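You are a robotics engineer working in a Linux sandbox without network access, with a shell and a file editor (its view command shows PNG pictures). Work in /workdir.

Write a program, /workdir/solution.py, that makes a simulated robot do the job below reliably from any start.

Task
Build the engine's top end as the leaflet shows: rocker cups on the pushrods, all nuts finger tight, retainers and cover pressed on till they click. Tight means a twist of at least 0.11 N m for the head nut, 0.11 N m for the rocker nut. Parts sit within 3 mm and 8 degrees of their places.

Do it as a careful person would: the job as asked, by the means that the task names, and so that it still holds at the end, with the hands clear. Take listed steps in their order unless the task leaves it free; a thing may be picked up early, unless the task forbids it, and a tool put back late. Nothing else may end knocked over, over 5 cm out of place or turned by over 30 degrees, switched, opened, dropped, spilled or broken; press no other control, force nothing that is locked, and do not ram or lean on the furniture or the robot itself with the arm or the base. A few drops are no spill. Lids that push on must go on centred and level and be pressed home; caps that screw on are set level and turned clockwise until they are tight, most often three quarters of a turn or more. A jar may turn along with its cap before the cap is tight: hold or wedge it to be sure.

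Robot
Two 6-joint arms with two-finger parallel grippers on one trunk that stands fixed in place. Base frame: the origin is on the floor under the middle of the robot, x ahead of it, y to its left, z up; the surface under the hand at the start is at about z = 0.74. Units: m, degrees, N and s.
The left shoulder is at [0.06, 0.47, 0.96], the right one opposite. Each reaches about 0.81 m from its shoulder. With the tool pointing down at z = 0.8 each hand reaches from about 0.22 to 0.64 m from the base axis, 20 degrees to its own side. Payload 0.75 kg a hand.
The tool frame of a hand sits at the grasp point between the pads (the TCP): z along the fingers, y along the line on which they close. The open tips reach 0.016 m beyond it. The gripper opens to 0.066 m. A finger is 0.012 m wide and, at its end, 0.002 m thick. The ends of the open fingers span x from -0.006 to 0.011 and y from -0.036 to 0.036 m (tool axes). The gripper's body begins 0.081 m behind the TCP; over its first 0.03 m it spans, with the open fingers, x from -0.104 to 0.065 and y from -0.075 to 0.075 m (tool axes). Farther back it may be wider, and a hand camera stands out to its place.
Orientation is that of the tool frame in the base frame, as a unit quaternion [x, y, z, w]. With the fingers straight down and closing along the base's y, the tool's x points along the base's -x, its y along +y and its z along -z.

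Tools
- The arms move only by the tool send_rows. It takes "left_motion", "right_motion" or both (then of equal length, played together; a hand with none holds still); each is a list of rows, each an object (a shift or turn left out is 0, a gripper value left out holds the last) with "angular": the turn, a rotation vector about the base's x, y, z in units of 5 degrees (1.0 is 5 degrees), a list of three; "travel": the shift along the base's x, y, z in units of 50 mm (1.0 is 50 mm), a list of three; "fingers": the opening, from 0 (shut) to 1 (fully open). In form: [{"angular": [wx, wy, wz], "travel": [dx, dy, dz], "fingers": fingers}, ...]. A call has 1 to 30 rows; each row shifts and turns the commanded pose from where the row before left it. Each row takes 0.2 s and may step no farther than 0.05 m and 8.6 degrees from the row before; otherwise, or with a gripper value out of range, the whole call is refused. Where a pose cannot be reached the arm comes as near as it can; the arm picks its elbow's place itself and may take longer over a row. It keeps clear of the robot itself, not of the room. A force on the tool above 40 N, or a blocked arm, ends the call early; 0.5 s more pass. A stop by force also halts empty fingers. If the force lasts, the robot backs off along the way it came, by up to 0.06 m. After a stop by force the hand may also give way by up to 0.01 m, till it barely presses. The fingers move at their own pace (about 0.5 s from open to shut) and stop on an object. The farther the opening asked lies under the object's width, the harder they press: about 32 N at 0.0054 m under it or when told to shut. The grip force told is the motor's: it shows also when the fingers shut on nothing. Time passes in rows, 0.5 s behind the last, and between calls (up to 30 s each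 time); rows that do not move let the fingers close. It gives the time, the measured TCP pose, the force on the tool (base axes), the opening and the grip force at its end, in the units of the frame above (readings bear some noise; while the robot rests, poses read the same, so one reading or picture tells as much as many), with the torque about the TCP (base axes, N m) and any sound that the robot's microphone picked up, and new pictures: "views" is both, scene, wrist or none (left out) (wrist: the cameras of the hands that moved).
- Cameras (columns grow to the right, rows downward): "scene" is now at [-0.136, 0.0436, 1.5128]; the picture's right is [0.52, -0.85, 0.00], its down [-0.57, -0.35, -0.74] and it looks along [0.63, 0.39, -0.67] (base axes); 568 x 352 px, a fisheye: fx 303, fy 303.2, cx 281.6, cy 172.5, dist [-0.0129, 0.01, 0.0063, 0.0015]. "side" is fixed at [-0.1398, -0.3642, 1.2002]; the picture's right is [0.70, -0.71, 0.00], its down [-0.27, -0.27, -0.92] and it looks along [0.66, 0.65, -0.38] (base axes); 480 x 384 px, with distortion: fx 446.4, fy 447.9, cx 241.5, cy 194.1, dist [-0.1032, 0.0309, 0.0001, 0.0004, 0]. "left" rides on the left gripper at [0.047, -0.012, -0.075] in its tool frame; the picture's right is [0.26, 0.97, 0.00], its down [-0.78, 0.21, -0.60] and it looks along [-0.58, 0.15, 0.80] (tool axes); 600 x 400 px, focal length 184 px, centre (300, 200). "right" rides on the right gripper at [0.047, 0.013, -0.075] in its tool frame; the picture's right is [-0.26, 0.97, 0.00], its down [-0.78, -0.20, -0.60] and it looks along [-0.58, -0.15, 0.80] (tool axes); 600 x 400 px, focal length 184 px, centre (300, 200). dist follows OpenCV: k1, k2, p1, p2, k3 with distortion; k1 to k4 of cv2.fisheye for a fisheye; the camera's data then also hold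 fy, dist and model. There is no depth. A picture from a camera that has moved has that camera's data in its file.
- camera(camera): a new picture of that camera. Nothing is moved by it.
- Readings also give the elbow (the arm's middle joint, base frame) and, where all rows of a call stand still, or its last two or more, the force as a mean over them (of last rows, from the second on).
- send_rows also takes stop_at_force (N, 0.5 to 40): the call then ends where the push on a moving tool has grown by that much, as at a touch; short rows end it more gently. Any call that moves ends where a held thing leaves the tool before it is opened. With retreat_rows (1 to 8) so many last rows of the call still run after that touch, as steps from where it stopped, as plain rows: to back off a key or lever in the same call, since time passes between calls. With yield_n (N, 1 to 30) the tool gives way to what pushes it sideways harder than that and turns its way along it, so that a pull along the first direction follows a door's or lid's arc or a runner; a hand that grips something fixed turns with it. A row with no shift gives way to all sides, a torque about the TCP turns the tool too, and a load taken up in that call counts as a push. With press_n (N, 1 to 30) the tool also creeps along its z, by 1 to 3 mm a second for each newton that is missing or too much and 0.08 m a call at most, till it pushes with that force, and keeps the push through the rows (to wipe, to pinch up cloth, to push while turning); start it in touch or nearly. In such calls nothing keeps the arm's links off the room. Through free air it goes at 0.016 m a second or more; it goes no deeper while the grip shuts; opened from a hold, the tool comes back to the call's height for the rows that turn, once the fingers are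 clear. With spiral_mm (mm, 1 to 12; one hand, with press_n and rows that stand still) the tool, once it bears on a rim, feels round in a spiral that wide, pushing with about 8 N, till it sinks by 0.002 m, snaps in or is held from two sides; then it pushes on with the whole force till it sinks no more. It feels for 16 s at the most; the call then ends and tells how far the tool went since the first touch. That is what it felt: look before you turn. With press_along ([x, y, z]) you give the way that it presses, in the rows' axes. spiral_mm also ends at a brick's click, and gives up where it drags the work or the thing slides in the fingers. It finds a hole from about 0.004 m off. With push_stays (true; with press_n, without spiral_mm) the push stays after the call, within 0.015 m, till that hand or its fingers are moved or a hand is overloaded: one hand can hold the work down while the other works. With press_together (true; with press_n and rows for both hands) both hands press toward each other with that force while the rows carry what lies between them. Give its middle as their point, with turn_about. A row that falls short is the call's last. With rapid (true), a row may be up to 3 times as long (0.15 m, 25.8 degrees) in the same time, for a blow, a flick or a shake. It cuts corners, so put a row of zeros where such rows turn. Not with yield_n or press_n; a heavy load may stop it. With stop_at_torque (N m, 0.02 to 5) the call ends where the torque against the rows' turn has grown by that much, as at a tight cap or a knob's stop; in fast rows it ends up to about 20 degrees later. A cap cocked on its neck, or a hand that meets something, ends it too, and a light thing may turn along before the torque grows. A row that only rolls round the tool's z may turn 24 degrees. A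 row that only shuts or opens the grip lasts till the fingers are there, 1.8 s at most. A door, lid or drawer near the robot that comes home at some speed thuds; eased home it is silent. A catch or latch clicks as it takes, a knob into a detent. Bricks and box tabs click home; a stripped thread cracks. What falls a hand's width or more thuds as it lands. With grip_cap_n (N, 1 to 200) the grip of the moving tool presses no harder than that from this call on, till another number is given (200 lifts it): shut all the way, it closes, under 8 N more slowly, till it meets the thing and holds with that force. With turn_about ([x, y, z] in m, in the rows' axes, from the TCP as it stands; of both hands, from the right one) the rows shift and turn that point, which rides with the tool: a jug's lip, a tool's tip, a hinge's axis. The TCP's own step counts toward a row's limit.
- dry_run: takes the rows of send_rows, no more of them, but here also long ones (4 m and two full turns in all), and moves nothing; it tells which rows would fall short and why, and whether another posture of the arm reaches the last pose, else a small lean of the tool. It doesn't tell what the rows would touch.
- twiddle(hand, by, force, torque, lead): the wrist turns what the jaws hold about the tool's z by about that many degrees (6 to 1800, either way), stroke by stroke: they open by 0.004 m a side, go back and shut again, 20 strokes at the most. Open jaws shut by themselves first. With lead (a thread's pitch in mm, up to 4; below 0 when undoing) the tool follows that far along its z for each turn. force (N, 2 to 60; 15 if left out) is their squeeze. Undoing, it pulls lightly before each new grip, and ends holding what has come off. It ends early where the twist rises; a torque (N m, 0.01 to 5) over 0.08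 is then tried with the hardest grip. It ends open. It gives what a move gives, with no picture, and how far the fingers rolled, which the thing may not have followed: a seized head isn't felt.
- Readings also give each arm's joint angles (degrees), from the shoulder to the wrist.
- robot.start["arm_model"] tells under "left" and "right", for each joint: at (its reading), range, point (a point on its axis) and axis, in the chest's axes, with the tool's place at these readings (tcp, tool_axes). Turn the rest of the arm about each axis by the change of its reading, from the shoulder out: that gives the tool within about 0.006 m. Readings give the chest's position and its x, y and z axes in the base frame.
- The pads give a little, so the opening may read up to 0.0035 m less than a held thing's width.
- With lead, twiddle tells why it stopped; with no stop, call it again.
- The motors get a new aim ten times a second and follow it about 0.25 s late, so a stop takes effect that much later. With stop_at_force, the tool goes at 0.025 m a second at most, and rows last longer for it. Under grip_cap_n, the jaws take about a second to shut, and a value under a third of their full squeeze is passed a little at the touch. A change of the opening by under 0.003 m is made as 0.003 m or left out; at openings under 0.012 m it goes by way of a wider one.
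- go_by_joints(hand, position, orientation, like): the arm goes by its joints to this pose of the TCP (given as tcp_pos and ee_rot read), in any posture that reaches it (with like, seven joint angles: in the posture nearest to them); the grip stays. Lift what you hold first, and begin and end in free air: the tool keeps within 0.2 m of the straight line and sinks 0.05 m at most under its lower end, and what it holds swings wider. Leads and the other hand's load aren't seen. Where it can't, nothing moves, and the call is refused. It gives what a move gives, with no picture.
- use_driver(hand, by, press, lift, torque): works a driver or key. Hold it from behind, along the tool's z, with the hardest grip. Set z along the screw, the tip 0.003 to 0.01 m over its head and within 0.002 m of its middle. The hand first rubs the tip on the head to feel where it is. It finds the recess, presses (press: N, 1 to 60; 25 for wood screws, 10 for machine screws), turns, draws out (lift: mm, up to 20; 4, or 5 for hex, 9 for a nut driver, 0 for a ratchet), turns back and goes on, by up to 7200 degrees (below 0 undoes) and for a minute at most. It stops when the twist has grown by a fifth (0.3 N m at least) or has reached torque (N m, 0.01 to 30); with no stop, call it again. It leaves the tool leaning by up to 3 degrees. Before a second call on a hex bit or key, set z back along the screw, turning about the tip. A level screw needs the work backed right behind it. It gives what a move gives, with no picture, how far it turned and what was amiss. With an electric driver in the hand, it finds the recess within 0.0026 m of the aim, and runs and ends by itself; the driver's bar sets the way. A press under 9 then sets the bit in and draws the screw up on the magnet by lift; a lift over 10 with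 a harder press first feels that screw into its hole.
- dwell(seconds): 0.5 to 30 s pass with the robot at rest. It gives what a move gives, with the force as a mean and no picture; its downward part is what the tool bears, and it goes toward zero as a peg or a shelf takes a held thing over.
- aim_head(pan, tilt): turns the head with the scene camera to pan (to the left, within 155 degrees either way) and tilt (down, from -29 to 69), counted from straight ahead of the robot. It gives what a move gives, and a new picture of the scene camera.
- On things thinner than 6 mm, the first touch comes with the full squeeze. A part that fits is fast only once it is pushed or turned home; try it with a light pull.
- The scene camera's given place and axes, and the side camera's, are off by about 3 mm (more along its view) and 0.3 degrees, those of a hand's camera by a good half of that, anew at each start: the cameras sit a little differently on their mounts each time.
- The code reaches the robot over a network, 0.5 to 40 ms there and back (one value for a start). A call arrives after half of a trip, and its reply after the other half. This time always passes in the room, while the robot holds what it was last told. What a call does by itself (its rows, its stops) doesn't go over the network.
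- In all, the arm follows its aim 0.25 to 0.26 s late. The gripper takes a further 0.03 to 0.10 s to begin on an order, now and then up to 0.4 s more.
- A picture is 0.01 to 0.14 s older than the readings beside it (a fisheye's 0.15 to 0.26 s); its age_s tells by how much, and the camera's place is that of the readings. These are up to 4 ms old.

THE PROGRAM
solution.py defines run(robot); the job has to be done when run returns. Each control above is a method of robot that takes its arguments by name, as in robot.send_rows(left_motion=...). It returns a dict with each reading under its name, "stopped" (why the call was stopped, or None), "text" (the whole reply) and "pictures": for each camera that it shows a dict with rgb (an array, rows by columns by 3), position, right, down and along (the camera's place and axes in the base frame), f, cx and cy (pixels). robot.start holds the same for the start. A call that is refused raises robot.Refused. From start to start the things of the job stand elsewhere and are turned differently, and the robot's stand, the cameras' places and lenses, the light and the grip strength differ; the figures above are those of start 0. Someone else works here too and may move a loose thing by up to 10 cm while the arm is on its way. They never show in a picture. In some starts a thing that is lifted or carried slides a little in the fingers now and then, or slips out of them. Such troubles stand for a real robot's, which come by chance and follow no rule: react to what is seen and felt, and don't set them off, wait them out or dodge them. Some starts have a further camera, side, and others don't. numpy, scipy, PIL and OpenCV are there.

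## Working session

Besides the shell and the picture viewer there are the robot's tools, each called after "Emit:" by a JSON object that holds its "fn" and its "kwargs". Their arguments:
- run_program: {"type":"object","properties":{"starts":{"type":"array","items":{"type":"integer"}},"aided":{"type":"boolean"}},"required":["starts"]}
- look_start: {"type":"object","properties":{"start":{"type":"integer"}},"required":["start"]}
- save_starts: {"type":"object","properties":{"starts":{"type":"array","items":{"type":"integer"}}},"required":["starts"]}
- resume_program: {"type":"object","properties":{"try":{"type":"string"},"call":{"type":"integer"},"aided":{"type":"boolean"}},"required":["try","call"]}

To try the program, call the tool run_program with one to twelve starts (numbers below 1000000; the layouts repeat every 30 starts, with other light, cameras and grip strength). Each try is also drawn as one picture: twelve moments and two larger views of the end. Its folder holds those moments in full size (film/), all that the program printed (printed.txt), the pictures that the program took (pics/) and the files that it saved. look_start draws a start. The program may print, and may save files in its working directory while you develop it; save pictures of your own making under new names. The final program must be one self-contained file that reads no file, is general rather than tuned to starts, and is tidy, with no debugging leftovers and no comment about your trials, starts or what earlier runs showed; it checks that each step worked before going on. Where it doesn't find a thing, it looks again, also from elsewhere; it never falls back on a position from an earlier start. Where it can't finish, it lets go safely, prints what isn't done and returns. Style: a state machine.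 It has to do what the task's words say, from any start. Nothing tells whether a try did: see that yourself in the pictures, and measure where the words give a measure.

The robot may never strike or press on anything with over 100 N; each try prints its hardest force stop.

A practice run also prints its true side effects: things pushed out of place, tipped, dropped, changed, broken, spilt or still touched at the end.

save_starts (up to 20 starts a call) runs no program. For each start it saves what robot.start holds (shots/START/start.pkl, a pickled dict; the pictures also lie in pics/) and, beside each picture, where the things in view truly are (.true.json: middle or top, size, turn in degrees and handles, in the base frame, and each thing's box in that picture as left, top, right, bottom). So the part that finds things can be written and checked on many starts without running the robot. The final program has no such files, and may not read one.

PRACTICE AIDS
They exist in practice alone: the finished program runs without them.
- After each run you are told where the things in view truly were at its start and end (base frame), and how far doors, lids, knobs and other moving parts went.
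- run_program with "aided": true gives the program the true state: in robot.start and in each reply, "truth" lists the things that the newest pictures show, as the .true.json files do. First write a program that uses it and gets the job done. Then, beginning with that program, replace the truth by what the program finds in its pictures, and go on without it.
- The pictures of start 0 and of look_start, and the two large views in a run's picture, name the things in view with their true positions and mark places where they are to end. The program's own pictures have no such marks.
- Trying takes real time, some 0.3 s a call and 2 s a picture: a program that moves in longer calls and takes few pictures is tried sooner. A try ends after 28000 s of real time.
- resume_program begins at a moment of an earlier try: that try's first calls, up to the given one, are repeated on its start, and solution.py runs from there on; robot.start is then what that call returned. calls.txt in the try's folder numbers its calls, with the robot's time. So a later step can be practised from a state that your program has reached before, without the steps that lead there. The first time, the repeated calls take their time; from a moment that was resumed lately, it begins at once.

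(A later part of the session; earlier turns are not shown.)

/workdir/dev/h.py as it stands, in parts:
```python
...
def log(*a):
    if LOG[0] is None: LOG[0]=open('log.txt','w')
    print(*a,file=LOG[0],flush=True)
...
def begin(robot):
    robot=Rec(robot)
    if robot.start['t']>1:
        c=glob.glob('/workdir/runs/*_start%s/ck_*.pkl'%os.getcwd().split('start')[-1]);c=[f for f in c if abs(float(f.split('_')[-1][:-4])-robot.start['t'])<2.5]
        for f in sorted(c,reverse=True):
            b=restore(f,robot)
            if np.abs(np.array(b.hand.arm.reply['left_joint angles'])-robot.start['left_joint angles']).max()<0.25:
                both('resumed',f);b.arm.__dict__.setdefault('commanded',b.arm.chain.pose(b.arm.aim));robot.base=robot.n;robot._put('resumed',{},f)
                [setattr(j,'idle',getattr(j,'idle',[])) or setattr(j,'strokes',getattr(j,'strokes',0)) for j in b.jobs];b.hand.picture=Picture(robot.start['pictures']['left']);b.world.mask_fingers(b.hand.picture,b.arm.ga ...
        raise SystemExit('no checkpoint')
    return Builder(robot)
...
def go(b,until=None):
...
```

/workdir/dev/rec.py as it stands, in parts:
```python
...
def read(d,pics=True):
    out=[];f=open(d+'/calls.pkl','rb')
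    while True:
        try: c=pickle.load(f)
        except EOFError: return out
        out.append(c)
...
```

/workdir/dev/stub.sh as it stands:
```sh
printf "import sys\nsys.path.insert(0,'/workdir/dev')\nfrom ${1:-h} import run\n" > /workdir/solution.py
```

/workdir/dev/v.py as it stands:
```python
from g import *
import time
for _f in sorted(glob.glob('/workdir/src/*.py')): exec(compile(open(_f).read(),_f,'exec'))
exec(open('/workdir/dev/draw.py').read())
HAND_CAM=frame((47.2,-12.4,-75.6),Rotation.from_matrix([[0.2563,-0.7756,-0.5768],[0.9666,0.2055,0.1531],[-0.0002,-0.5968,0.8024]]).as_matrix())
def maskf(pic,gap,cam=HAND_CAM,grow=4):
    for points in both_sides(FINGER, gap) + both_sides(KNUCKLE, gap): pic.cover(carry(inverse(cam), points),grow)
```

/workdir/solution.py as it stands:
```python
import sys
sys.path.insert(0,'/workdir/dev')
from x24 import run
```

View /workdir/runs/064_start116/film.png

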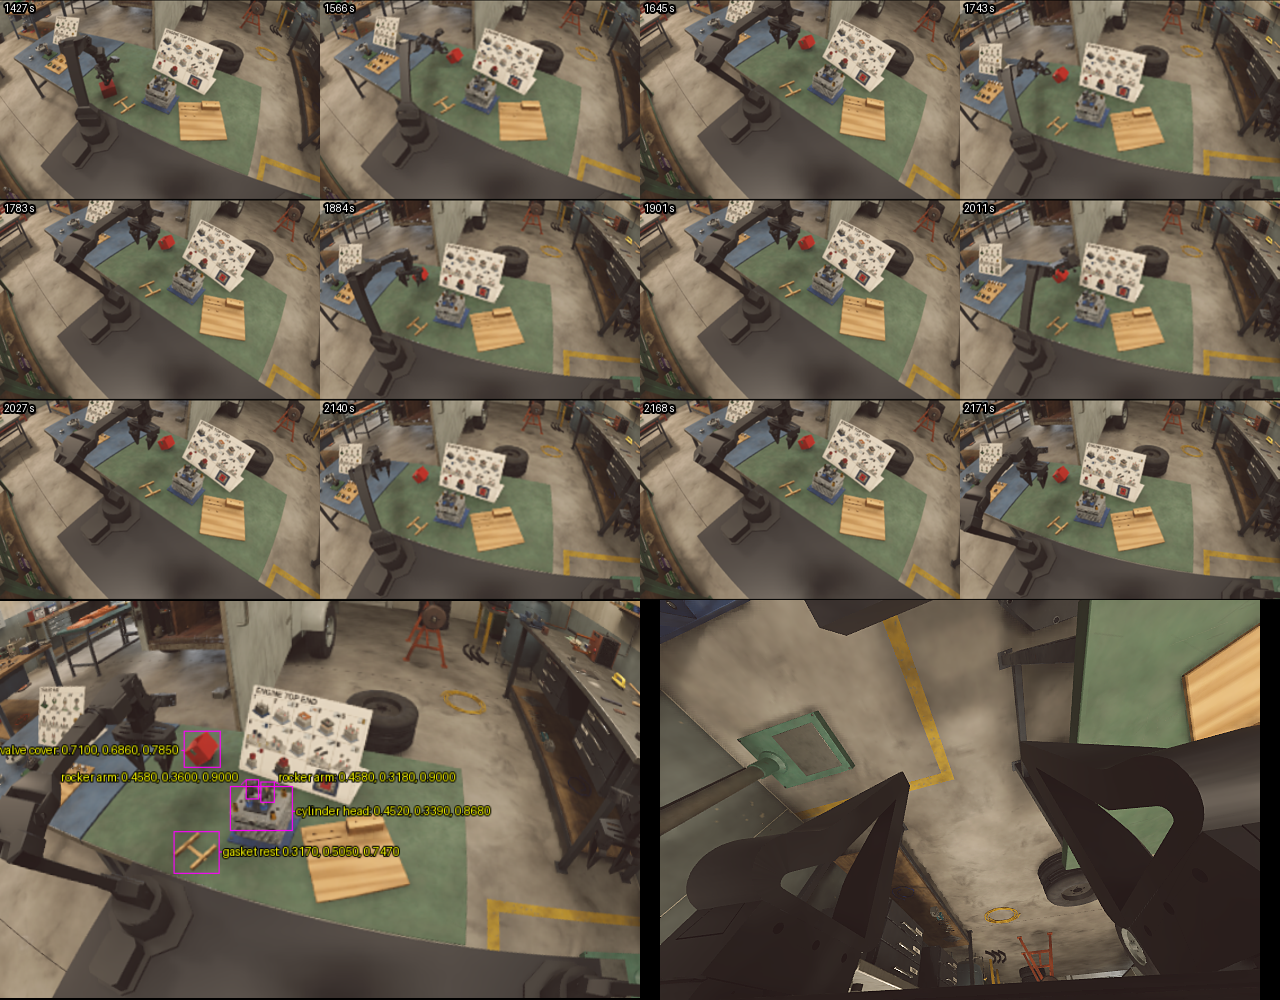

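```bash
cd /workdir; sh dev/stub.sh x25; echo "(45,-50,12)" > tmp/arg
```

```text
(no output)
```

Emit:
{"fn": "resume_program", "kwargs": {"try": "058_start110", "call": 17, "aided": true}}

```text
start 110: the program ran to its end; ended at 89 s after 15 calls; force stops 0; side effects: none; picture: runs/065_start110/film.png
truly, at the start (base frame, m): locating dowel middle [0.49, 0.157, 0.76], turned -102.0 degrees; locating dowel middle [0.48, 0.108, 0.76], turned -102.0 degrees; copper head gasket middle [0.324, 0.546, 0.755], turned -93.0 degrees; cylinder head middle [0.494, 0.545, 0.784], turned -107.0 degrees; valve spring middle [0.432, 0.17, 0.761], turned -102.0 degrees; engine pushrod middle [0.465, 0.04, 0.805], turned -102.0 degrees; rocker arm middle [0.381, 0.068, 0.757], turned -102.0 degrees; valve spring middle [0.421, 0.121, 0.761], turned -102.0 degrees; engine pushrod middle [0.453, -0.014, 0.805], turned -102.0 degrees; rocker arm middle [0.371, 0.024, 0.757], turned -102.0 degrees; head nut middle [0.315, 0.195, 0.761], turned -102.0 degrees; head nut middle [0.302, 0.138, 0.761], turned -102.0 degrees; head nut middle [0.29, 0.082, 0.761], turned -102.0 degrees; head nut middle [0.278, 0.025, 0.761], turned -102.0 degrees; spring retainer middle [0.373, 0.182, 0.754], turned -102.0 degrees; rocker nut middle [0.39, -0.023, 0.757], turned -102.0 degrees
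truly, at the end (base frame, m): locating dowel middle [0.445, 0.394, 0.824], turned -81.0 degrees; locating dowel middle [0.48, 0.108, 0.76], turned -102.0 degrees; copper head gasket middle [0.324, 0.546, 0.755], turned -93.0 degrees; cylinder head middle [0.494, 0.545, 0.784], turned -107.0 degrees; valve spring middle [0.432, 0.17, 0.761], turned -102.0 degrees; engine pushrod middle [0.465, 0.04, 0.805], turned -102.0 degrees; rocker arm middle [0.381, 0.068, 0.757], turned -102.0 degrees; valve spring middle [0.421, 0.121, 0.761], turned -102.0 degrees; engine pushrod middle [0.453, -0.014, 0.805], turned -102.0 degrees; rocker arm middle [0.371, 0.024, 0.757], turned -102.0 degrees; head nut middle [0.315, 0.195, 0.761], turned -102.0 degrees; head nut middle [0.302, 0.138, 0.761], turned -102.0 degrees; head nut middle [0.29, 0.082, 0.761], turned -102.0 degrees; head nut middle [0.278, 0.025, 0.761], turned -102.0 degrees; spring retainer middle [0.373, 0.182, 0.754], turned -102.0 degrees; rocker nut middle [0.39, -0.023, 0.757], turned -102.0 degrees
resumed /workdir/runs/058_start110/ck_0017_54.20.pkl
carry: the block is not where it was
shift (45, -50, 12) done True calls 15 tries 1
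```

Emit:
{"fn": "resume_program", "kwargs": {"try": "058_start110", "call": 272, "aided": true}}

```text
start 110: the program crashed; ended at 689 s after 0 calls; force stops 0; side effects: wj spring is still touched; picture: runs/066_start110/film.png
truly, at the start (base frame, m): locating dowel middle [0.49, 0.157, 0.76], turned -102.0 degrees; locating dowel middle [0.48, 0.108, 0.76], turned -102.0 degrees; copper head gasket middle [0.324, 0.546, 0.755], turned -93.0 degrees; cylinder head middle [0.494, 0.545, 0.784], turned -107.0 degrees; valve spring middle [0.432, 0.17, 0.761], turned -102.0 degrees; engine pushrod middle [0.465, 0.04, 0.805], turned -102.0 degrees; rocker arm middle [0.381, 0.068, 0.757], turned -102.0 degrees; valve spring middle [0.421, 0.121, 0.761], turned -102.0 degrees; engine pushrod middle [0.453, -0.014, 0.805], turned -102.0 degrees; rocker arm middle [0.371, 0.024, 0.757], turned -102.0 degrees; head nut middle [0.315, 0.195, 0.761], turned -102.0 degrees; head nut middle [0.302, 0.138, 0.761], turned -102.0 degrees; head nut middle [0.29, 0.082, 0.761], turned -102.0 degrees; head nut middle [0.278, 0.025, 0.761], turned -102.0 degrees; spring retainer middle [0.373, 0.182, 0.754], turned -102.0 degrees; rocker nut middle [0.39, -0.023, 0.757], turned -102.0 degrees
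truly, at the end (base frame, m): locating dowel middle [0.445, 0.286, 0.824], turned -60.0 degrees; copper head gasket middle [0.456, 0.34, 0.823], turned -90.0 degrees; cylinder head middle [0.45, 0.34, 0.868], turned -90.0 degrees; valve spring middle [0.433, 0.17, 0.789], turned -102.0 degrees; engine pushrod middle [0.465, 0.04, 0.805], turned -102.0 degrees; rocker arm middle [0.381, 0.068, 0.757], turned -102.0 degrees; valve spring middle [0.421, 0.121, 0.761], turned -102.0 degrees; engine pushrod middle [0.453, -0.014, 0.805], turned -102.0 degrees; rocker arm middle [0.372, 0.024, 0.757], turned -102.0 degrees; head nut middle [0.412, 0.394, 0.865], turned -87.0 degrees; head nut middle [0.498, 0.286, 0.865], turned -92.0 degrees; head nut middle [0.412, 0.286, 0.865], turned -111.0 degrees; head nut middle [0.498, 0.394, 0.865], turned -85.0 degrees; spring retainer middle [0.373, 0.182, 0.754], turned -102.0 degrees; rocker nut middle [0.39, -0.023, 0.757], turned -102.0 degrees; spring retainer middle [0.363, 0.134, 0.754], turned -102.0 degrees
no checkpoint
```

```bash
cd /workdir; ls runs/058_start110/ck_* | sed 's/.*ck_0//;s/_.*//' | tr '\n' ' '; sed -n 125,136p dev/h.py; cat > dev/x27.py <<'E'
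"""resume after a lift; give up with the part in hand, over its seat"""
from h import *
def run(robot):
    b=begin(robot);j=b.job
    go(b,lambda b:b.state in('insert','start_nut'));b.state='give_up';go(b)
E
```

```text
011 017 018 024 029 030 036 041 042 051 056 058 068 073 074 109 116 122 123 159 166 171 172 206 214 219 221 258 266 272 273 284 289 290 300 305 306 311 317 322 323 336 342 347 348 368 373 374 387 392 393 400 405 406 412 417 418 451 461 467 468 473 514 523 528 529 538 548 def go(b,until=None):
    B[0]=b;t0=time.process_time();last=None
    while b.state:
        if b.state!='survey' and b.robot.n!=last and b.state in('approach','carry','insert','start_nut','recover','search','tighten','press','check','regrip'): save(b);last=b.robot.n
        st=b.state;log('==',b.robot.n,st,b.job.kind.name if b.job else '','left',len(b.jobs),'tries',b.job.tries if b.job else 0,'cpu %.0f'%(time.process_time()-t0))
        b.step()
        if b.state=='recover' and b.hand.has_lost_hold():
            r=b.robot.camera(camera='scene');key=b.job.kind.name.split()[-1]
            both('DROP',b.job.kind.name,'at',b.robot.n,'t',b.arm.reply['t'],pose6(b.world.pose(b.job.thing)),'home',pose6(b.job.home),[(t['centre'],t.get('size'),t.get('yaw')) for t in r.get('truth',[]) if t['name'].endswith(key) or key=='rocker' and t['name']=='rocker arm'])
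        if st=='approach' and getattr(b,'grip',None): g=b.grip;log('    %s yaw %.0f tilt %.0f rake %.0f'%(type(g).__name__,g.yaw/DEG,g.tilt/DEG,getattr(g,'rake',0)),(b.arm.q/DEG).round(0),pose6(b.world.pose(b.job.thing)))
        if until and until(b): save(b);break
def run(robot): go(begin(robot))
```

```bash
cd /workdir; ls runs/058_start110/ck_0272* runs/058_start110/ck_0289*; sed -i "s/robot.start\['t'\])<2.5/robot.start['t'])<4.5/;s/.max()<0.25:/.max()<0.6:/" dev/h.py; grep -c "<0.6:" dev/h.py
```

```text
runs/058_start110/ck_0272_682.60.pkl
runs/058_start110/ck_0289_721.30.pkl
1
```

Emit:
{"fn": "resume_program", "kwargs": {"try": "058_start110", "call": 272, "aided": true}}

```text
start 110: the program crashed; ended at 689 s after 0 calls; force stops 0; side effects: wj spring is still touched; picture: runs/067_start110/film.png
truly, at the start (base frame, m): locating dowel middle [0.49, 0.157, 0.76], turned -102.0 degrees; locating dowel middle [0.48, 0.108, 0.76], turned -102.0 degrees; copper head gasket middle [0.324, 0.546, 0.755], turned -93.0 degrees; cylinder head middle [0.494, 0.545, 0.784], turned -107.0 degrees; valve spring middle [0.432, 0.17, 0.761], turned -102.0 degrees; engine pushrod middle [0.465, 0.04, 0.805], turned -102.0 degrees; rocker arm middle [0.381, 0.068, 0.757], turned -102.0 degrees; valve spring middle [0.421, 0.121, 0.761], turned -102.0 degrees; engine pushrod middle [0.453, -0.014, 0.805], turned -102.0 degrees; rocker arm middle [0.371, 0.024, 0.757], turned -102.0 degrees; head nut middle [0.315, 0.195, 0.761], turned -102.0 degrees; head nut middle [0.302, 0.138, 0.761], turned -102.0 degrees; head nut middle [0.29, 0.082, 0.761], turned -102.0 degrees; head nut middle [0.278, 0.025, 0.761], turned -102.0 degrees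; spring retainer middle [0.373, 0.182, 0.754], turned -102.0 degrees; rocker nut middle [0.39, -0.023, 0.757], turned -102.0 degrees
truly, at the end (base frame, m): copper head gasket middle [0.456, 0.34, 0.823], turned -90.0 degrees; cylinder head middle [0.45, 0.34, 0.868], turned -90.0 degrees; valve spring middle [0.433, 0.17, 0.789], turned -102.0 degrees; engine pushrod middle [0.465, 0.04, 0.805], turned -102.0 degrees; rocker arm middle [0.381, 0.068, 0.757], turned -102.0 degrees; valve spring middle [0.421, 0.121, 0.761], turned -102.0 degrees; engine pushrod middle [0.453, -0.014, 0.805], turned -102.0 degrees; rocker arm middle [0.372, 0.024, 0.757], turned -102.0 degrees; head nut middle [0.412, 0.394, 0.865], turned -87.0 degrees; head nut middle [0.498, 0.286, 0.865], turned -92.0 degrees; head nut middle [0.412, 0.286, 0.865], turned -111.0 degrees; spring retainer middle [0.373, 0.182, 0.754], turned -102.0 degrees; rocker nut middle [0.39, -0.023, 0.757], turned -102.0 degrees; spring retainer middle [0.363, 0.134, 0.754], turned -102.0 degrees; rocker nut middle [0.332, -0.01, 0.757], turned -102.0 degrees; valve cover middle [0.378, 0.749, 0.785], turned -74.0 degrees
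no checkpoint
```

```bash
cd /workdir; sed -i "s/robot.start\['t'\])<4.5/robot.start['t'])<12/;s/.max()<0.6:/.max()<0.3:/" dev/h.py
```

```text
(no output)
```

Emit:
{"fn": "resume_program", "kwargs": {"try": "058_start110", "call": 272, "aided": true}}

```text
start 110: the program crashed; ended at 689 s after 0 calls; force stops 0; side effects: wj spring is still touched; picture: runs/068_start110/film.png
truly, at the start (base frame, m): locating dowel middle [0.49, 0.157, 0.76], turned -102.0 degrees; locating dowel middle [0.48, 0.108, 0.76], turned -102.0 degrees; copper head gasket middle [0.324, 0.546, 0.755], turned -93.0 degrees; cylinder head middle [0.494, 0.545, 0.784], turned -107.0 degrees; valve spring middle [0.432, 0.17, 0.761], turned -102.0 degrees; engine pushrod middle [0.465, 0.04, 0.805], turned -102.0 degrees; rocker arm middle [0.381, 0.068, 0.757], turned -102.0 degrees; valve spring middle [0.421, 0.121, 0.761], turned -102.0 degrees; engine pushrod middle [0.453, -0.014, 0.805], turned -102.0 degrees; rocker arm middle [0.371, 0.024, 0.757], turned -102.0 degrees; head nut middle [0.315, 0.195, 0.761], turned -102.0 degrees; head nut middle [0.302, 0.138, 0.761], turned -102.0 degrees; head nut middle [0.29, 0.082, 0.761], turned -102.0 degrees; head nut middle [0.278, 0.025, 0.761], turned -102.0 degrees; spring retainer middle [0.373, 0.182, 0.754], turned -102.0 degrees; rocker nut middle [0.39, -0.023, 0.757], turned -102.0 degrees
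truly, at the end (base frame, m): copper head gasket middle [0.456, 0.34, 0.823], turned -90.0 degrees; cylinder head middle [0.45, 0.34, 0.868], turned -90.0 degrees; valve spring middle [0.433, 0.17, 0.789], turned -102.0 degrees; engine pushrod middle [0.465, 0.04, 0.805], turned -102.0 degrees; rocker arm middle [0.381, 0.068, 0.757], turned -102.0 degrees; valve spring middle [0.421, 0.121, 0.761], turned -102.0 degrees; engine pushrod middle [0.453, -0.014, 0.805], turned -102.0 degrees; rocker arm middle [0.372, 0.024, 0.757], turned -102.0 degrees; head nut middle [0.412, 0.394, 0.865], turned -87.0 degrees; head nut middle [0.498, 0.286, 0.865], turned -92.0 degrees; head nut middle [0.412, 0.286, 0.865], turned -111.0 degrees; spring retainer middle [0.373, 0.182, 0.754], turned -102.0 degrees; rocker nut middle [0.39, -0.023, 0.757], turned -102.0 degrees; spring retainer middle [0.363, 0.134, 0.754], turned -102.0 degrees; rocker nut middle [0.332, -0.01, 0.757], turned -102.0 degrees; valve cover middle [0.378, 0.749, 0.785], turned -74.0 degrees
no checkpoint
```

```bash
cd /workdir; sed -i "s/.max()<0.3:/.max()<1.2:/" dev/h.py
```

```text
(no output)
```

Emit:
{"fn": "resume_program", "kwargs": {"try": "058_start110", "call": 272, "aided": true}}

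```text
start 110: the program ran to its end; ended at 736 s after 18 calls; force stops 0; side effects: none; picture: runs/069_start110/film.png
truly, at the start (base frame, m): locating dowel middle [0.49, 0.157, 0.76], turned -102.0 degrees; locating dowel middle [0.48, 0.108, 0.76], turned -102.0 degrees; copper head gasket middle [0.324, 0.546, 0.755], turned -93.0 degrees; cylinder head middle [0.494, 0.545, 0.784], turned -107.0 degrees; valve spring middle [0.432, 0.17, 0.761], turned -102.0 degrees; engine pushrod middle [0.465, 0.04, 0.805], turned -102.0 degrees; rocker arm middle [0.381, 0.068, 0.757], turned -102.0 degrees; valve spring middle [0.421, 0.121, 0.761], turned -102.0 degrees; engine pushrod middle [0.453, -0.014, 0.805], turned -102.0 degrees; rocker arm middle [0.371, 0.024, 0.757], turned -102.0 degrees; head nut middle [0.315, 0.195, 0.761], turned -102.0 degrees; head nut middle [0.302, 0.138, 0.761], turned -102.0 degrees; head nut middle [0.29, 0.082, 0.761], turned -102.0 degrees; head nut middle [0.278, 0.025, 0.761], turned -102.0 degrees; spring retainer middle [0.373, 0.182, 0.754], turned -102.0 degrees; rocker nut middle [0.39, -0.023, 0.757], turned -102.0 degrees
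truly, at the end (base frame, m): cylinder head middle [0.45, 0.34, 0.868], turned -90.0 degrees; valve spring middle [0.431, 0.361, 0.871], turned -100.0 degrees; engine pushrod middle [0.465, 0.04, 0.805], turned -102.0 degrees; rocker arm middle [0.381, 0.068, 0.757], turned -102.0 degrees; valve spring middle [0.421, 0.121, 0.761], turned -102.0 degrees; engine pushrod middle [0.453, -0.014, 0.805], turned -102.0 degrees; rocker arm middle [0.372, 0.024, 0.757], turned -102.0 degrees; head nut middle [0.412, 0.394, 0.865], turned -87.0 degrees; head nut middle [0.412, 0.286, 0.865], turned -111.0 degrees; head nut middle [0.498, 0.394, 0.865], turned -85.0 degrees; spring retainer middle [0.373, 0.182, 0.754], turned -102.0 degrees; rocker nut middle [0.39, -0.023, 0.757], turned -102.0 degrees; spring retainer middle [0.363, 0.134, 0.754], turned -102.0 degrees; rocker nut middle [0.332, -0.01, 0.757], turned -102.0 degrees; valve cover middle [0.378, 0.749, 0.785], turned -74.0 degrees; gasket rest middle [0.324, 0.546, 0.747], turned -93.0 degrees
resumed /workdir/runs/058_start110/ck_0272_682.60.pkl
carry: the head is not where it was
shift (45, -50, 12) done True calls 18 tries 1
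```

```bash
cd /workdir; sh dev/stub.sh x27
```

```text
(no output)
```

Emit:
{"fn": "resume_program", "kwargs": {"try": "058_start110", "call": 56, "aided": true}}

```text
start 110: the program ran to its end; ended at 184 s after 11 calls; force stops 0; side effects: none; picture: runs/070_start110/film.png
truly, at the start (base frame, m): locating dowel middle [0.49, 0.157, 0.76], turned -102.0 degrees; locating dowel middle [0.48, 0.108, 0.76], turned -102.0 degrees; copper head gasket middle [0.324, 0.546, 0.755], turned -93.0 degrees; cylinder head middle [0.494, 0.545, 0.784], turned -107.0 degrees; valve spring middle [0.432, 0.17, 0.761], turned -102.0 degrees; engine pushrod middle [0.465, 0.04, 0.805], turned -102.0 degrees; rocker arm middle [0.381, 0.068, 0.757], turned -102.0 degrees; valve spring middle [0.421, 0.121, 0.761], turned -102.0 degrees; engine pushrod middle [0.453, -0.014, 0.805], turned -102.0 degrees; rocker arm middle [0.371, 0.024, 0.757], turned -102.0 degrees; head nut middle [0.315, 0.195, 0.761], turned -102.0 degrees; head nut middle [0.302, 0.138, 0.761], turned -102.0 degrees; head nut middle [0.29, 0.082, 0.761], turned -102.0 degrees; head nut middle [0.278, 0.025, 0.761], turned -102.0 degrees; spring retainer middle [0.373, 0.182, 0.754], turned -102.0 degrees; rocker nut middle [0.39, -0.023, 0.757], turned -102.0 degrees
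truly, at the end (base frame, m): locating dowel middle [0.445, 0.286, 0.824], turned -62.0 degrees; copper head gasket middle [0.456, 0.34, 0.828], turned -90.0 degrees; cylinder head middle [0.512, 0.542, 0.784], turned -89.0 degrees; valve spring middle [0.432, 0.17, 0.761], turned -102.0 degrees; engine pushrod middle [0.465, 0.04, 0.805], turned -102.0 degrees; rocker arm middle [0.381, 0.068, 0.757], turned -102.0 degrees; valve spring middle [0.421, 0.121, 0.761], turned -102.0 degrees; engine pushrod middle [0.453, -0.014, 0.805], turned -102.0 degrees; rocker arm middle [0.371, 0.024, 0.757], turned -102.0 degrees; head nut middle [0.315, 0.195, 0.761], turned -102.0 degrees; head nut middle [0.302, 0.139, 0.761], turned -102.0 degrees; head nut middle [0.29, 0.082, 0.761], turned -102.0 degrees; head nut middle [0.278, 0.025, 0.761], turned -102.0 degrees; spring retainer middle [0.373, 0.182, 0.754], turned -102.0 degrees; rocker nut middle [0.39, -0.023, 0.757], turned -102.0 degrees; spring retainer middle [0.363, 0.134, 0.754], turned -102.0 degrees
resumed /workdir/runs/058_start110/ck_0056_153.10.pkl
Not done: head, head nut, head nut, head nut, head nut, spring, spring, retainer, retainer, pushrod, pushrod, rocker, rocker, rocker nut, rocker nut, cover
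```

Emit:
{"fn": "resume_program", "kwargs": {"try": "056_start108", "call": 359, "aided": true}}

```text
start 108: the program ran to its end; ended at 916 s after 9 calls; force stops 0; side effects: none; picture: runs/071_start108/film.png
truly, at the start (base frame, m): locating dowel middle [0.514, 0.177, 0.76], turned -94.0 degrees; locating dowel middle [0.511, 0.127, 0.76], turned -94.0 degrees; copper head gasket middle [0.354, 0.516, 0.755], turned -96.0 degrees; cylinder head middle [0.522, 0.561, 0.784], turned -83.0 degrees; valve spring middle [0.454, 0.18, 0.761], turned -94.0 degrees; engine pushrod middle [0.507, 0.057, 0.805], turned -94.0 degrees; rocker arm middle [0.419, 0.072, 0.757], turned -94.0 degrees; valve spring middle [0.451, 0.131, 0.761], turned -94.0 degrees; engine pushrod middle [0.503, 0.002, 0.805], turned -94.0 degrees; rocker arm middle [0.416, 0.028, 0.757], turned -94.0 degrees; head nut middle [0.335, 0.188, 0.761], turned -94.0 degrees; head nut middle [0.331, 0.13, 0.761], turned -94.0 degrees; head nut middle [0.327, 0.072, 0.761], turned -94.0 degrees; head nut middle [0.324, 0.014, 0.761], turned -94.0 degrees; spring retainer middle [0.394, 0.184, 0.754], turned -94.0 degrees; rocker nut middle [0.442, -0.016, 0.757], turned -94.0 degrees
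truly, at the end (base frame, m): locating dowel middle [0.445, 0.394, 0.824], turned -90.0 degrees; locating dowel middle [0.445, 0.286, 0.824], turned -51.0 degrees; copper head gasket middle [0.455, 0.339, 0.823], turned -90.0 degrees; cylinder head middle [0.451, 0.34, 0.868], turned -89.0 degrees; valve spring middle [0.432, 0.361, 0.871], turned -110.0 degrees; engine pushrod middle [0.477, 0.51, 0.743], turned -29.0 degrees; rocker arm middle [0.419, 0.073, 0.757], turned -94.0 degrees; valve spring middle [0.432, 0.318, 0.871], turned -70.0 degrees; engine pushrod middle [0.503, 0.002, 0.805], turned -94.0 degrees; rocker arm middle [0.416, 0.028, 0.757], turned -94.0 degrees; head nut middle [0.412, 0.394, 0.865], turned -90.0 degrees; head nut middle [0.498, 0.286, 0.865], turned -32.0 degrees; head nut middle [0.412, 0.286, 0.865], turned -107.0 degrees; head nut middle [0.498, 0.394, 0.865], turned -88.0 degrees; spring retainer middle [0.431, 0.361, 0.886], turned -10.0 degrees; rocker nut middle [0.442, -0.016, 0.757], turned -94.0 degrees
resumed /workdir/runs/057_start108/ck_0359_885.30.pkl
Not done: pushrod, pushrod, rocker, rocker, rocker nut, rocker nut, cover
```

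```bash
cd /workdir/dev; cat > t28.py <<'E'
"""true height of each part between its check and the next part's release"""
from h import *
import collections
Z={'locating dowel':824,'copper head gasket':823,'cylinder head':868}
for d in sorted(sum([glob.glob('/workdir/runs/'+p) for p in sys.argv[1].split()],[])):
    L=open(d+'/log.txt').read();c=read(d)
    a=int(re.findall(r'== (\d+) check gasket',L)[-1]);e=int(re.findall(r'== (\d+) insert head left',L)[0])
    zs=[round(x['centre'][2]*1000) for k in range(a,e+1) if isinstance(c[k][2],dict) for x in c[k][2].get('truth') or [] if x['name']=='copper head gasket']
    off=re.findall(r'OFF (\[[^\]]*\]) (\[[^\]]*\])[^\n]*\n== \d+ check gasket',L)[-1]
    print(d[-12:],zs[:1],zs[-1:],off)
E
python3 t28.py '051* 056* 058*'
```

```text
/051_start82 [823] [823] ('[-0.1 -0.7  0.7]', '[-0.4 -0.1 -0.2]')Traceback (most recent call last):
  File "/workdir/dev/t28.py", line 7, in <module>
    a=int(re.findall(r'== (\d+) check gasket',L)[-1]);e=int(re.findall(r'== (\d+) insert head left',L)[0])
                                                            ~~~~~~~~~~~~~~~~~~~~~~~~~~~~~~~~~~~~~~~~~~^^^
IndexError: list index out of range
```

```bash
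cd /workdir/dev; sed -i "s/e=int(re.findall(r'== (\\\\d+) insert head left',L)\[0\])/e=int((re.findall(r'== (\\\\d+) insert head left',L) or [a+8])[0])/" t28.py; python3 t28.py '051* 056* 058*'
```

```text
/051_start82 [823] [823] ('[-0.1 -0.7  0.7]', '[-0.4 -0.1 -0.2]')
/051_start84 [823] [823] ('[ 0.4 -0.4  0.6]', '[-0.4 -0.1  0. ]')
/051_start90 [823] [823] ('[-0.7 -0.8  0.8]', '[-0.4  0.  -0. ]')
/051_start91 [823] [823] ('[ 0.7 -0.8  0.5]', '[-0.4 -0.  -0.1]')
/051_start92 [823] [823] ('[-0.3 -0.4 -0.2]', '[-0.6  0.2 -0.5]')
/051_start93 [823] [823] ('[-0.   0.  -0.5]', '[-0.4 -0.   0.3]')
/051_start94 [823] [823] ('[ 0.6  0.6 -0.3]', '[-0.5  0.1 -0.3]')
/051_start95 [823] [823] ('[-0.3 -0.7  0.1]', '[-0.6  0.2 -0.6]')
/051_start96 [823] [823] ('[-0.  -0.3 -0.5]', '[-0.6  0.2 -0.4]')
/051_start97 [823] [823] ('[0.1 0.6 0.7]', '[-0.5 -0.3 -0.3]')
/051_start98 [823] [823] ('[ 1.4 -1.1  0.1]', '[-0.5  0.1 -0.1]')
/051_start99 [823] [823] ('[0.4 0.3 0.4]', '[-0.3 -0.   0.2]')
056_start100 [823] [823] ('[-0.3  0.5  0.3]', '[-0.5 -0.3 -0.7]')
056_start101 [823] [823] ('[ 0.7 -0.6 -0.5]', '[-0.6  0.2 -0.1]')
056_start102 [823] [823] ('[-0.1 -0.4 -0.8]', '[-0.6  0.3 -1. ]')
056_start103 [823] [823] ('[ 0.1 -0.4  0.4]', '[-0.6 -0.1  0.2]')
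056_start104 [823] [823] ('[-0.9 -0.5  1. ]', '[-0.5  0.4 -0.1]')
056_start105 [823] [823] ('[-0.2  0.3  0.4]', '[-0.3 -0.3 -0.2]')
056_start106 [823] [823] ('[ 0.2 -0.3 -0.7]', '[-0.5  0.3 -1.2]')
056_start107 [823] [823] ('[-0.3 -0.1 -0.3]', '[-0.5 -0.  -0.5]')
056_start108 [823] [823] ('[ 1.   0.2 -0.4]', '[-0.4  0.1 -0.5]')
056_start109 [823] [823] ('[ 1.1  0.4 -0. ]', '[-0.3 -0.   0.1]')
/056_start84 [823] [823] ('[-0.4 -0.7  0.5]', '[-0.5 -0.1  0.2]')
/056_start97 [823] [823] ('[-0.7  0.4  0.4]', '[-0.3 -0.1 -0.2]')
058_start110 [823] [823] ('[-0.2  0.5  0.6]', '[-0.3 -0.1 -0.3]')
058_start111 [823] [823] ('[ 0.9 -0.7 -0.6]', '[-0.6  0.4  0.2]')
058_start112 [823] [823] ('[-0.5  0.1  0.5]', '[-0.4  0.1  0.1]')
058_start113 [823] [823] ('[-0.2 -0.7  0.8]', '[-0.5  0.  -0.2]')
058_start114 [823] [823] ('[-0.3  0.3  0.5]', '[-0.4 -0.1  0.3]')
058_start115 [823] [823] ('[ 0.1 -0.7  0.5]', '[-0.5 -0.2 -0.4]')
058_start116 [823] [823] ('[ 0.1  0.7 -0.6]', '[-0.6  0.2 -0.3]')
058_start117 [823] [823] ('[ 0.2 -0.3 -0.5]', '[-0.4  0.1 -0.3]')
058_start118 [823] [823] ('[0.3 0.3 0.6]', '[-0.2 -0.1 -0.1]')
058_start119 [823] [823] ('[ 1.4 -1.1  0. ]', '[-0.6  0.2 -0.2]')
058_start120 [823] [823] ('[0.1 0.4 0.9]', '[-0.6 -0.2 -0.8]')
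058_start121 [823] [823] ('[ 0.6 -0.2  0.3]', '[-0.6 -0.1 -0.1]')
```

```bash
cd /workdir; cat dev/build.py; cat src/a_math.py src/e_arm.py
```

```text
import glob,re,sys
parts=[open(f).read().strip('\n') for f in sorted(glob.glob('/workdir/src/*.py'))]
open(sys.argv[1] if len(sys.argv)>1 else '/workdir/solution.py','w').write('\n\n\n'.join(parts)+'\n')
import copy
import math

import cv2
import numpy as np
from scipy.spatial import cKDTree
from scipy.spatial.transform import Rotation

# ------------------------------------------------------------------ poses (mm, radians)

DEG = math.pi / 180
UP = np.array([0.0, 0.0, 1.0])
norm = np.linalg.norm


def unit(v):
    return np.asarray(v, float) / (norm(v) + 1e-12)


def spin(vector):
    return cv2.Rodrigues(np.asarray(vector, float))[0]


def spin_vector(matrix):
    return Rotation.from_matrix(matrix).as_rotvec()


def swing(a, b, most=math.pi):
    """The shortest turn that takes the direction a to b, or by at most an angle toward it."""
    axis = np.cross(a, b)
    return spin(unit(axis) * min(most, math.atan2(norm(axis), np.dot(a, b))))


def frame(origin=(0, 0, 0), axes=np.eye(3)):
    pose = np.eye(4)
    pose[:3, :3], pose[:3, 3] = axes, origin
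    return pose


def flat(x=0.0, y=0.0, z=0.0, yaw=0.0):
    return frame((x, y, z), spin((0, 0, yaw)))


def inverse(pose):
    return frame(-pose[:3, :3].T @ pose[:3, 3], pose[:3, :3].T)


def carry(pose, points):
    return np.asarray(points, float) @ pose[:3, :3].T + pose[:3, 3]


def heading(pose):
    return math.atan2(pose[1, 0], pose[0, 0])


def facing(tool):
    """The heading toward which the hand's camera looks."""
    return math.atan2(-tool[0, 1], tool[1, 1])


def wrap(angle, period=2 * math.pi):
    return (angle + period / 2) % period - period / 2


def difference(pose, other):
    """The shift and the turn, in the outer frame, that lead from other to pose."""
    return np.r_[pose[:3, 3] - other[:3, 3], spin_vector(pose[:3, :3] @ other[:3, :3].T)]


def nudged(pose, change):
    return frame(pose[:3, 3] + change[:3], spin(change[3:]) @ pose[:3, :3])


def lean(pose):
    return math.acos(min(1.0, max(-1.0, pose[2, 2])))


def adjoint(pose):
    """Turns a motion given in a body's own frame into the same motion in the outer frame."""
    (x, y, z), axes = pose[:3, 3], pose[:3, :3]
    result = np.zeros((6, 6))
    result[:3, :3] = result[3:, 3:] = axes
    result[:3, 3:] = np.array([[0, -z, y], [z, 0, -x], [-y, x, 0]]) @ axes
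    return result


def raised(pose, height):
    return frame(pose[:3, 3] + height * UP, pose[:3, :3])


def slack(shift, turn, about=np.eye(4)):
    """Columns of one-sigma motions of a body: shifts (mm) along and turns (degrees)
    round the axes of the frame `about`, which is given in the body's own frame."""
    axes, origin = about[:3, :3], about[:3, 3]
    columns = [np.r_[axes[:, i] * s, 0, 0, 0] for i, s in enumerate(np.broadcast_to(shift, 3)) if s]
    columns += [np.r_[np.cross(origin, axes[:, i]), axes[:, i]] * t * DEG
                for i, t in enumerate(np.broadcast_to(turn, 3)) if t]
    return np.array(columns).T


def moved(pose, motion):
    """The pose after a small motion given in the body's own frame."""
    half = spin(motion[3:] / 2)
    return pose @ frame(half @ motion[:3], half @ half)

# ------------------------------------------------------------------ the arm

MOVING = [0, 1, 3, 4, 5, 6]
WRIST = 200.0    # from the wrist's middle to the grasp point
GIVE = np.radians([0.14, 0.14, 0.13, 0.6, 0.4, 0.0])    # how far each joint bends per N m
REACH = 596.0    # from the shoulder to the wrist, short of a straight elbow


class Chain:
    """The joints of the left arm, as the robot describes them."""

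    def __init__(self, start):
        model = start["arm_model"]["left"]
        chest = frame(np.array(start["chest position"]) * 1000)
        self.rest = np.radians(model["at"])[MOVING]
        self.limits = np.radians(model["range"])[MOVING]
        self.points = carry(chest, np.array(model["point"])[MOVING] * 1000)
        self.axes = np.array([unit(model["axis"][j]) for j in MOVING])
        self.tool = chest @ frame(np.array(model["tcp"]) * 1000, Rotation.from_matrix(np.array(model["tool_axes"]).T).as_matrix())
        self.shoulder = self.points[1]

    def forward(self, q):
        """The tool's pose, and the motion that each joint gives it (base frame, about the grasp point)."""
        turn, shift, points, axes = np.eye(3), np.zeros(3), np.zeros((6, 3)), np.zeros((6, 3))
        for j in range(6):
            points[j], axes[j] = turn @ self.points[j] + shift, turn @ self.axes[j]
            turn = turn @ spin(self.axes[j] * (q[j] - self.rest[j]))
            shift = points[j] - turn @ self.points[j]
        pose = frame(shift, turn) @ self.tool
        return pose, np.c_[np.cross(axes, pose[:3, 3] - points), axes].T

    def pose(self, q):
        return self.forward(q)[0]

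    def loads(self, q):
        """How hard the hand's weight turns each joint: the lever, in units of 0.3 m."""
        pose, motions = self.forward(q)
        return -(motions[2] + np.cross(motions[3:].T, -120 * pose[:3, 2])[:, 2]) / 300

    def seed(self, pose):
        """Joint angles with the elbow up that bring the tool near to pose."""
        away = pose[:3, 3] - WRIST * pose[:3, 2] - self.shoulder
        bearing = math.atan2(away[1], away[0])
        bend = math.acos(min(norm(away) / 606, 0.99))
        rise = math.atan2(away[2], norm(away[:2]))
        return np.array([-bearing, 78.7 * DEG - bend - rise, 11.3 * DEG + 2 * bend, 0, 90 * DEG + rise - bend, wrap(facing(pose) - bearing)])


class Stiction:
    """How far the aim of each joint must lead before the joint follows; learnt from every free move."""

    def __init__(self, chain):
        self.chain = chain
        self.payload = 0.0
        self.terms = np.radians([[0, 0.2, -0.3, 0, -0.1, 0],         # sag
                                 [0, -1.0, 0, 0, -0.1, 0],           # sag by the hand's weight
                                 [0, -0.3, -0.2, -1.0, -0.7, 0],     # sag by the payload
                                 [0.15, 0.45, 0.4, 0.15, 0.3, 0.2],  # friction
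                                 [0, 0.5, 0.1, 0, 0.1, 0],           # friction by the hand's weight
                                 [0, 0.1, 0.05, 0.2, 0.1, 0]]).T     # friction by the payload
        sizes = [(0.3, 0.4, 0.2 if j < 3 else 0.8, 0.2, 0.25, 0.1 if j < 3 else 0.3) for j in range(6)]
        self.spread = np.array([np.diag(np.radians(size) ** 2) for size in sizes])

    def features(self, q, ways):
        loads, torques = self.chain.loads(q), -self.payload * self.chain.forward(q)[1][2] / 1000
        return np.c_[np.ones(6), loads, torques, ways, ways * abs(loads), ways * abs(torques)]

    def lead(self, q, ways):
        return (self.features(q, ways) * self.terms).sum(1)

    def learn(self, q, ways, leads):
        self.spread += np.diag(np.radians([0.025, 0.005, 0, 0.02, 0.005, 0]) ** 2)
        for j, feature in enumerate(self.features(q, ways)):
            if ways[j]:
                gain = self.spread[j] @ feature / (feature @ self.spread[j] @ feature + (0.17 * DEG) ** 2)
                self.terms[j] += gain * (leads[j] - feature @ self.terms[j])
                self.spread[j] -= np.outer(gain, feature @ self.spread[j])


class Arm:
    """Moves the left arm by its joint angles, leading each joint's aim through its friction."""

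    def __init__(self, robot):
        self.robot = robot
        self.chain = Chain(robot.start)
        self.stiction = Stiction(self.chain)
        self.clicks = 0
        self.take(robot.start)
        self.aim, self.commanded = self.q.copy(), self.chain.pose(self.q)
        self.owed = np.zeros(6)    # what each joint was asked for and has not yet followed

    def take(self, reply):
        """Notes a reply; the rounded joint angles are sharpened with the tool's pose."""
        q = np.radians(reply["left_joint angles"])[MOVING]
        read = frame(np.array(reply["left_tcp_pos"]) * 1000, Rotation.from_quat(reply["left_ee_rot"]).as_matrix())
        pose, motions = self.chain.forward(q)
        weights = np.r_[np.full(3, 1 / 0.06), np.full(3, 1 / (0.06 * DEG))]
        slope = np.r_[motions * weights[:, None], np.eye(6) / (0.04 * DEG)]
        self.q = q + np.linalg.lstsq(slope, np.r_[difference(read, pose) * weights, np.zeros(6)], rcond=None)[0]
        self.reply = reply
        self.gap = reply["left_finger_gap"] * 1000
        self.clicks += any(sound in str(reply.get("heard")) for sound in ("snap", "click"))
        return reply

    def row(self, step):
        """The robot takes a row to 0.1 mm and 0.01 degrees; what is rounded off is made up in the next one."""
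        shift, turn = step[:3].round(1), (step[3:] / DEG).round(2)
        self.commanded = nudged(self.commanded, np.r_[shift, turn * DEG])
        return {"travel": (shift / 50).tolist(), "angular": (turn / 5).tolist()}

    def rows(self, aims):
        rows = []
        for aim in aims:
            step = difference(self.chain.pose(aim), self.commanded)
            parts = int(max(norm(step[:3]) / 46, norm(step[3:]) / (8 * DEG))) + 1
            for share in np.arange(1, parts + 1) / parts:
                rows.append(self.row(difference(self.chain.pose(self.aim + share * (aim - self.aim)), self.commanded)))
            self.aim = aim
        return rows

    def send(self, rows, look=False, **options):
        """Tells whether the rows ran to their end."""
        for first in range(0, len(rows), 30):
            views = "wrist" if look and first + 30 >= len(rows) else "none"
            reply = self.take(self.robot.send_rows(left_motion=rows[first:first + 30], views=views, **options))
            if reply["stopped"] or "out of reach" in reply["text"]:
                self.relax()
                return False
        return True

    def relax(self):
        """Aims the arm where it stands, so that it presses on nothing and its aim is known."""
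        self.aim, self.owed = self.q + self.stiction.lead(self.q, np.zeros(6)), np.zeros(6)
        pose = self.commanded = self.chain.pose(self.aim)
        try:
            self.take(self.robot.go_by_joints(hand="left", position=(pose[:3, 3] / 1000).tolist(),
                                              orientation=Rotation.from_matrix(pose[:3, :3]).as_quat().tolist(),
                                              like=np.insert(np.degrees(self.q), 2, 0.0).tolist()))
        except self.robot.Refused:
            self.aim, self.commanded = self.q.copy(), self.chain.pose(self.q)

    def follow(self, path, opening=None, look=False, free=True):
        """Runs through a list of joint angles, one for each row; free says that the hand will touch nothing."""
        path, ways, aims = np.r_[[self.q], path], np.zeros(6), []
        fine = (np.ptp(path, axis=0) < 0.6 * DEG) & (self.owed * (path[-1] - path[0]) > 0)
        extra = self.owed * fine
        for q, step in zip(path[1:], np.diff(path, axis=0)):
            ways = np.where(abs(step) > 1e-5, np.sign(step), ways)
            if not aims:
                aims.append(self.q + self.stiction.lead(self.q, 0.8 * ways))
            aims.append(q + self.stiction.lead(q, ways) + extra)
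        rows = self.rows(aims) + [{}]
        if opening is not None:
            rows[len(rows) // 3]["fingers"] = opening / OPEN
        if not self.send(rows, look):
            return False
        free = free and not self.is_pressing()
        stuck = free & (abs(self.q - path[0]) < 0.04 * DEG)
        self.owed = stuck * np.clip(extra + 0.7 * (path[-1] - self.q), -0.3 * DEG, 0.3 * DEG)
        if free:
            turned = ((self.q - path) * ways).max(0) > 0.15 * DEG
            asked = ((path[-1] - path) * ways).max(0) > 0.3 * DEG
            self.stiction.learn(self.q, ways * (turned | asked), self.aim - self.q)
        return True

    def fingers(self, opening, look=False, **options):
        self.send([{"fingers": opening / OPEN}], look, **options)

    def spiral(self):
        """Feels round for a hole under a light push, and lets up again."""
        self.take(self.robot.send_rows(left_motion=[{}] * 10, press_n=8, press_along=[0, 0, -1], spiral_mm=3, views="none"))
        self.relax()

    def press(self, force):
        """Pushes straight down till it clicks or the push has grown to force. Each joint's aim leads by as much
        as the push bends it, so the tool neither leans nor drags sideways."""
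        start, clicks = self.q, self.clicks
        pose, motions = self.chain.forward(start)
        torques = -motions[2] / 1000
        for push in range(4, 2 * force, 4):
            q = start + np.linalg.solve(motions, np.eye(6)[2]) * (self.chain.pose(self.q)[2, 3] - pose[2, 3])
            aim = q + self.stiction.lead(q, np.clip(20 * torques, -1, 1)) + GIVE * torques * push
            if not self.send(self.rows([aim]) + [{}] * 2) or self.clicks > clicks or self.reply["left_ft_force"][2] > force:
                break
        self.relax()

    def roll(self, angle, sink=0.0, opening=None, look=False, **options):
        """Turns the last joint alone to an angle, after opening the fingers or letting the aim sink."""
        motions = self.chain.forward(self.aim)[1]
        rows = [] if opening is None else [{"fingers": opening / OPEN}]
        rows += self.rows([self.aim - sink * np.linalg.solve(motions, np.eye(6)[2])] if sink else [])
        turn = angle - self.aim[5]
        count = int(abs(turn) / (23 * DEG)) + 1
        axis = self.chain.forward(self.aim)[1][3:, 5]
        rows += [self.row(np.r_[0, 0, 0, axis * turn / count]) for _ in range(count)]
        self.aim = np.r_[self.aim[:5], angle]
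        return self.send(rows + [{}] * 2, look, **options)

    def is_pressing(self):
        return self.reply["left_ft_force"][2] > 6

    def twist(self):
        """How hard the last joint turns clockwise."""
        return np.array(self.reply["left_ft_torque"]) @ self.chain.forward(self.q)[1][3:, 5]
```

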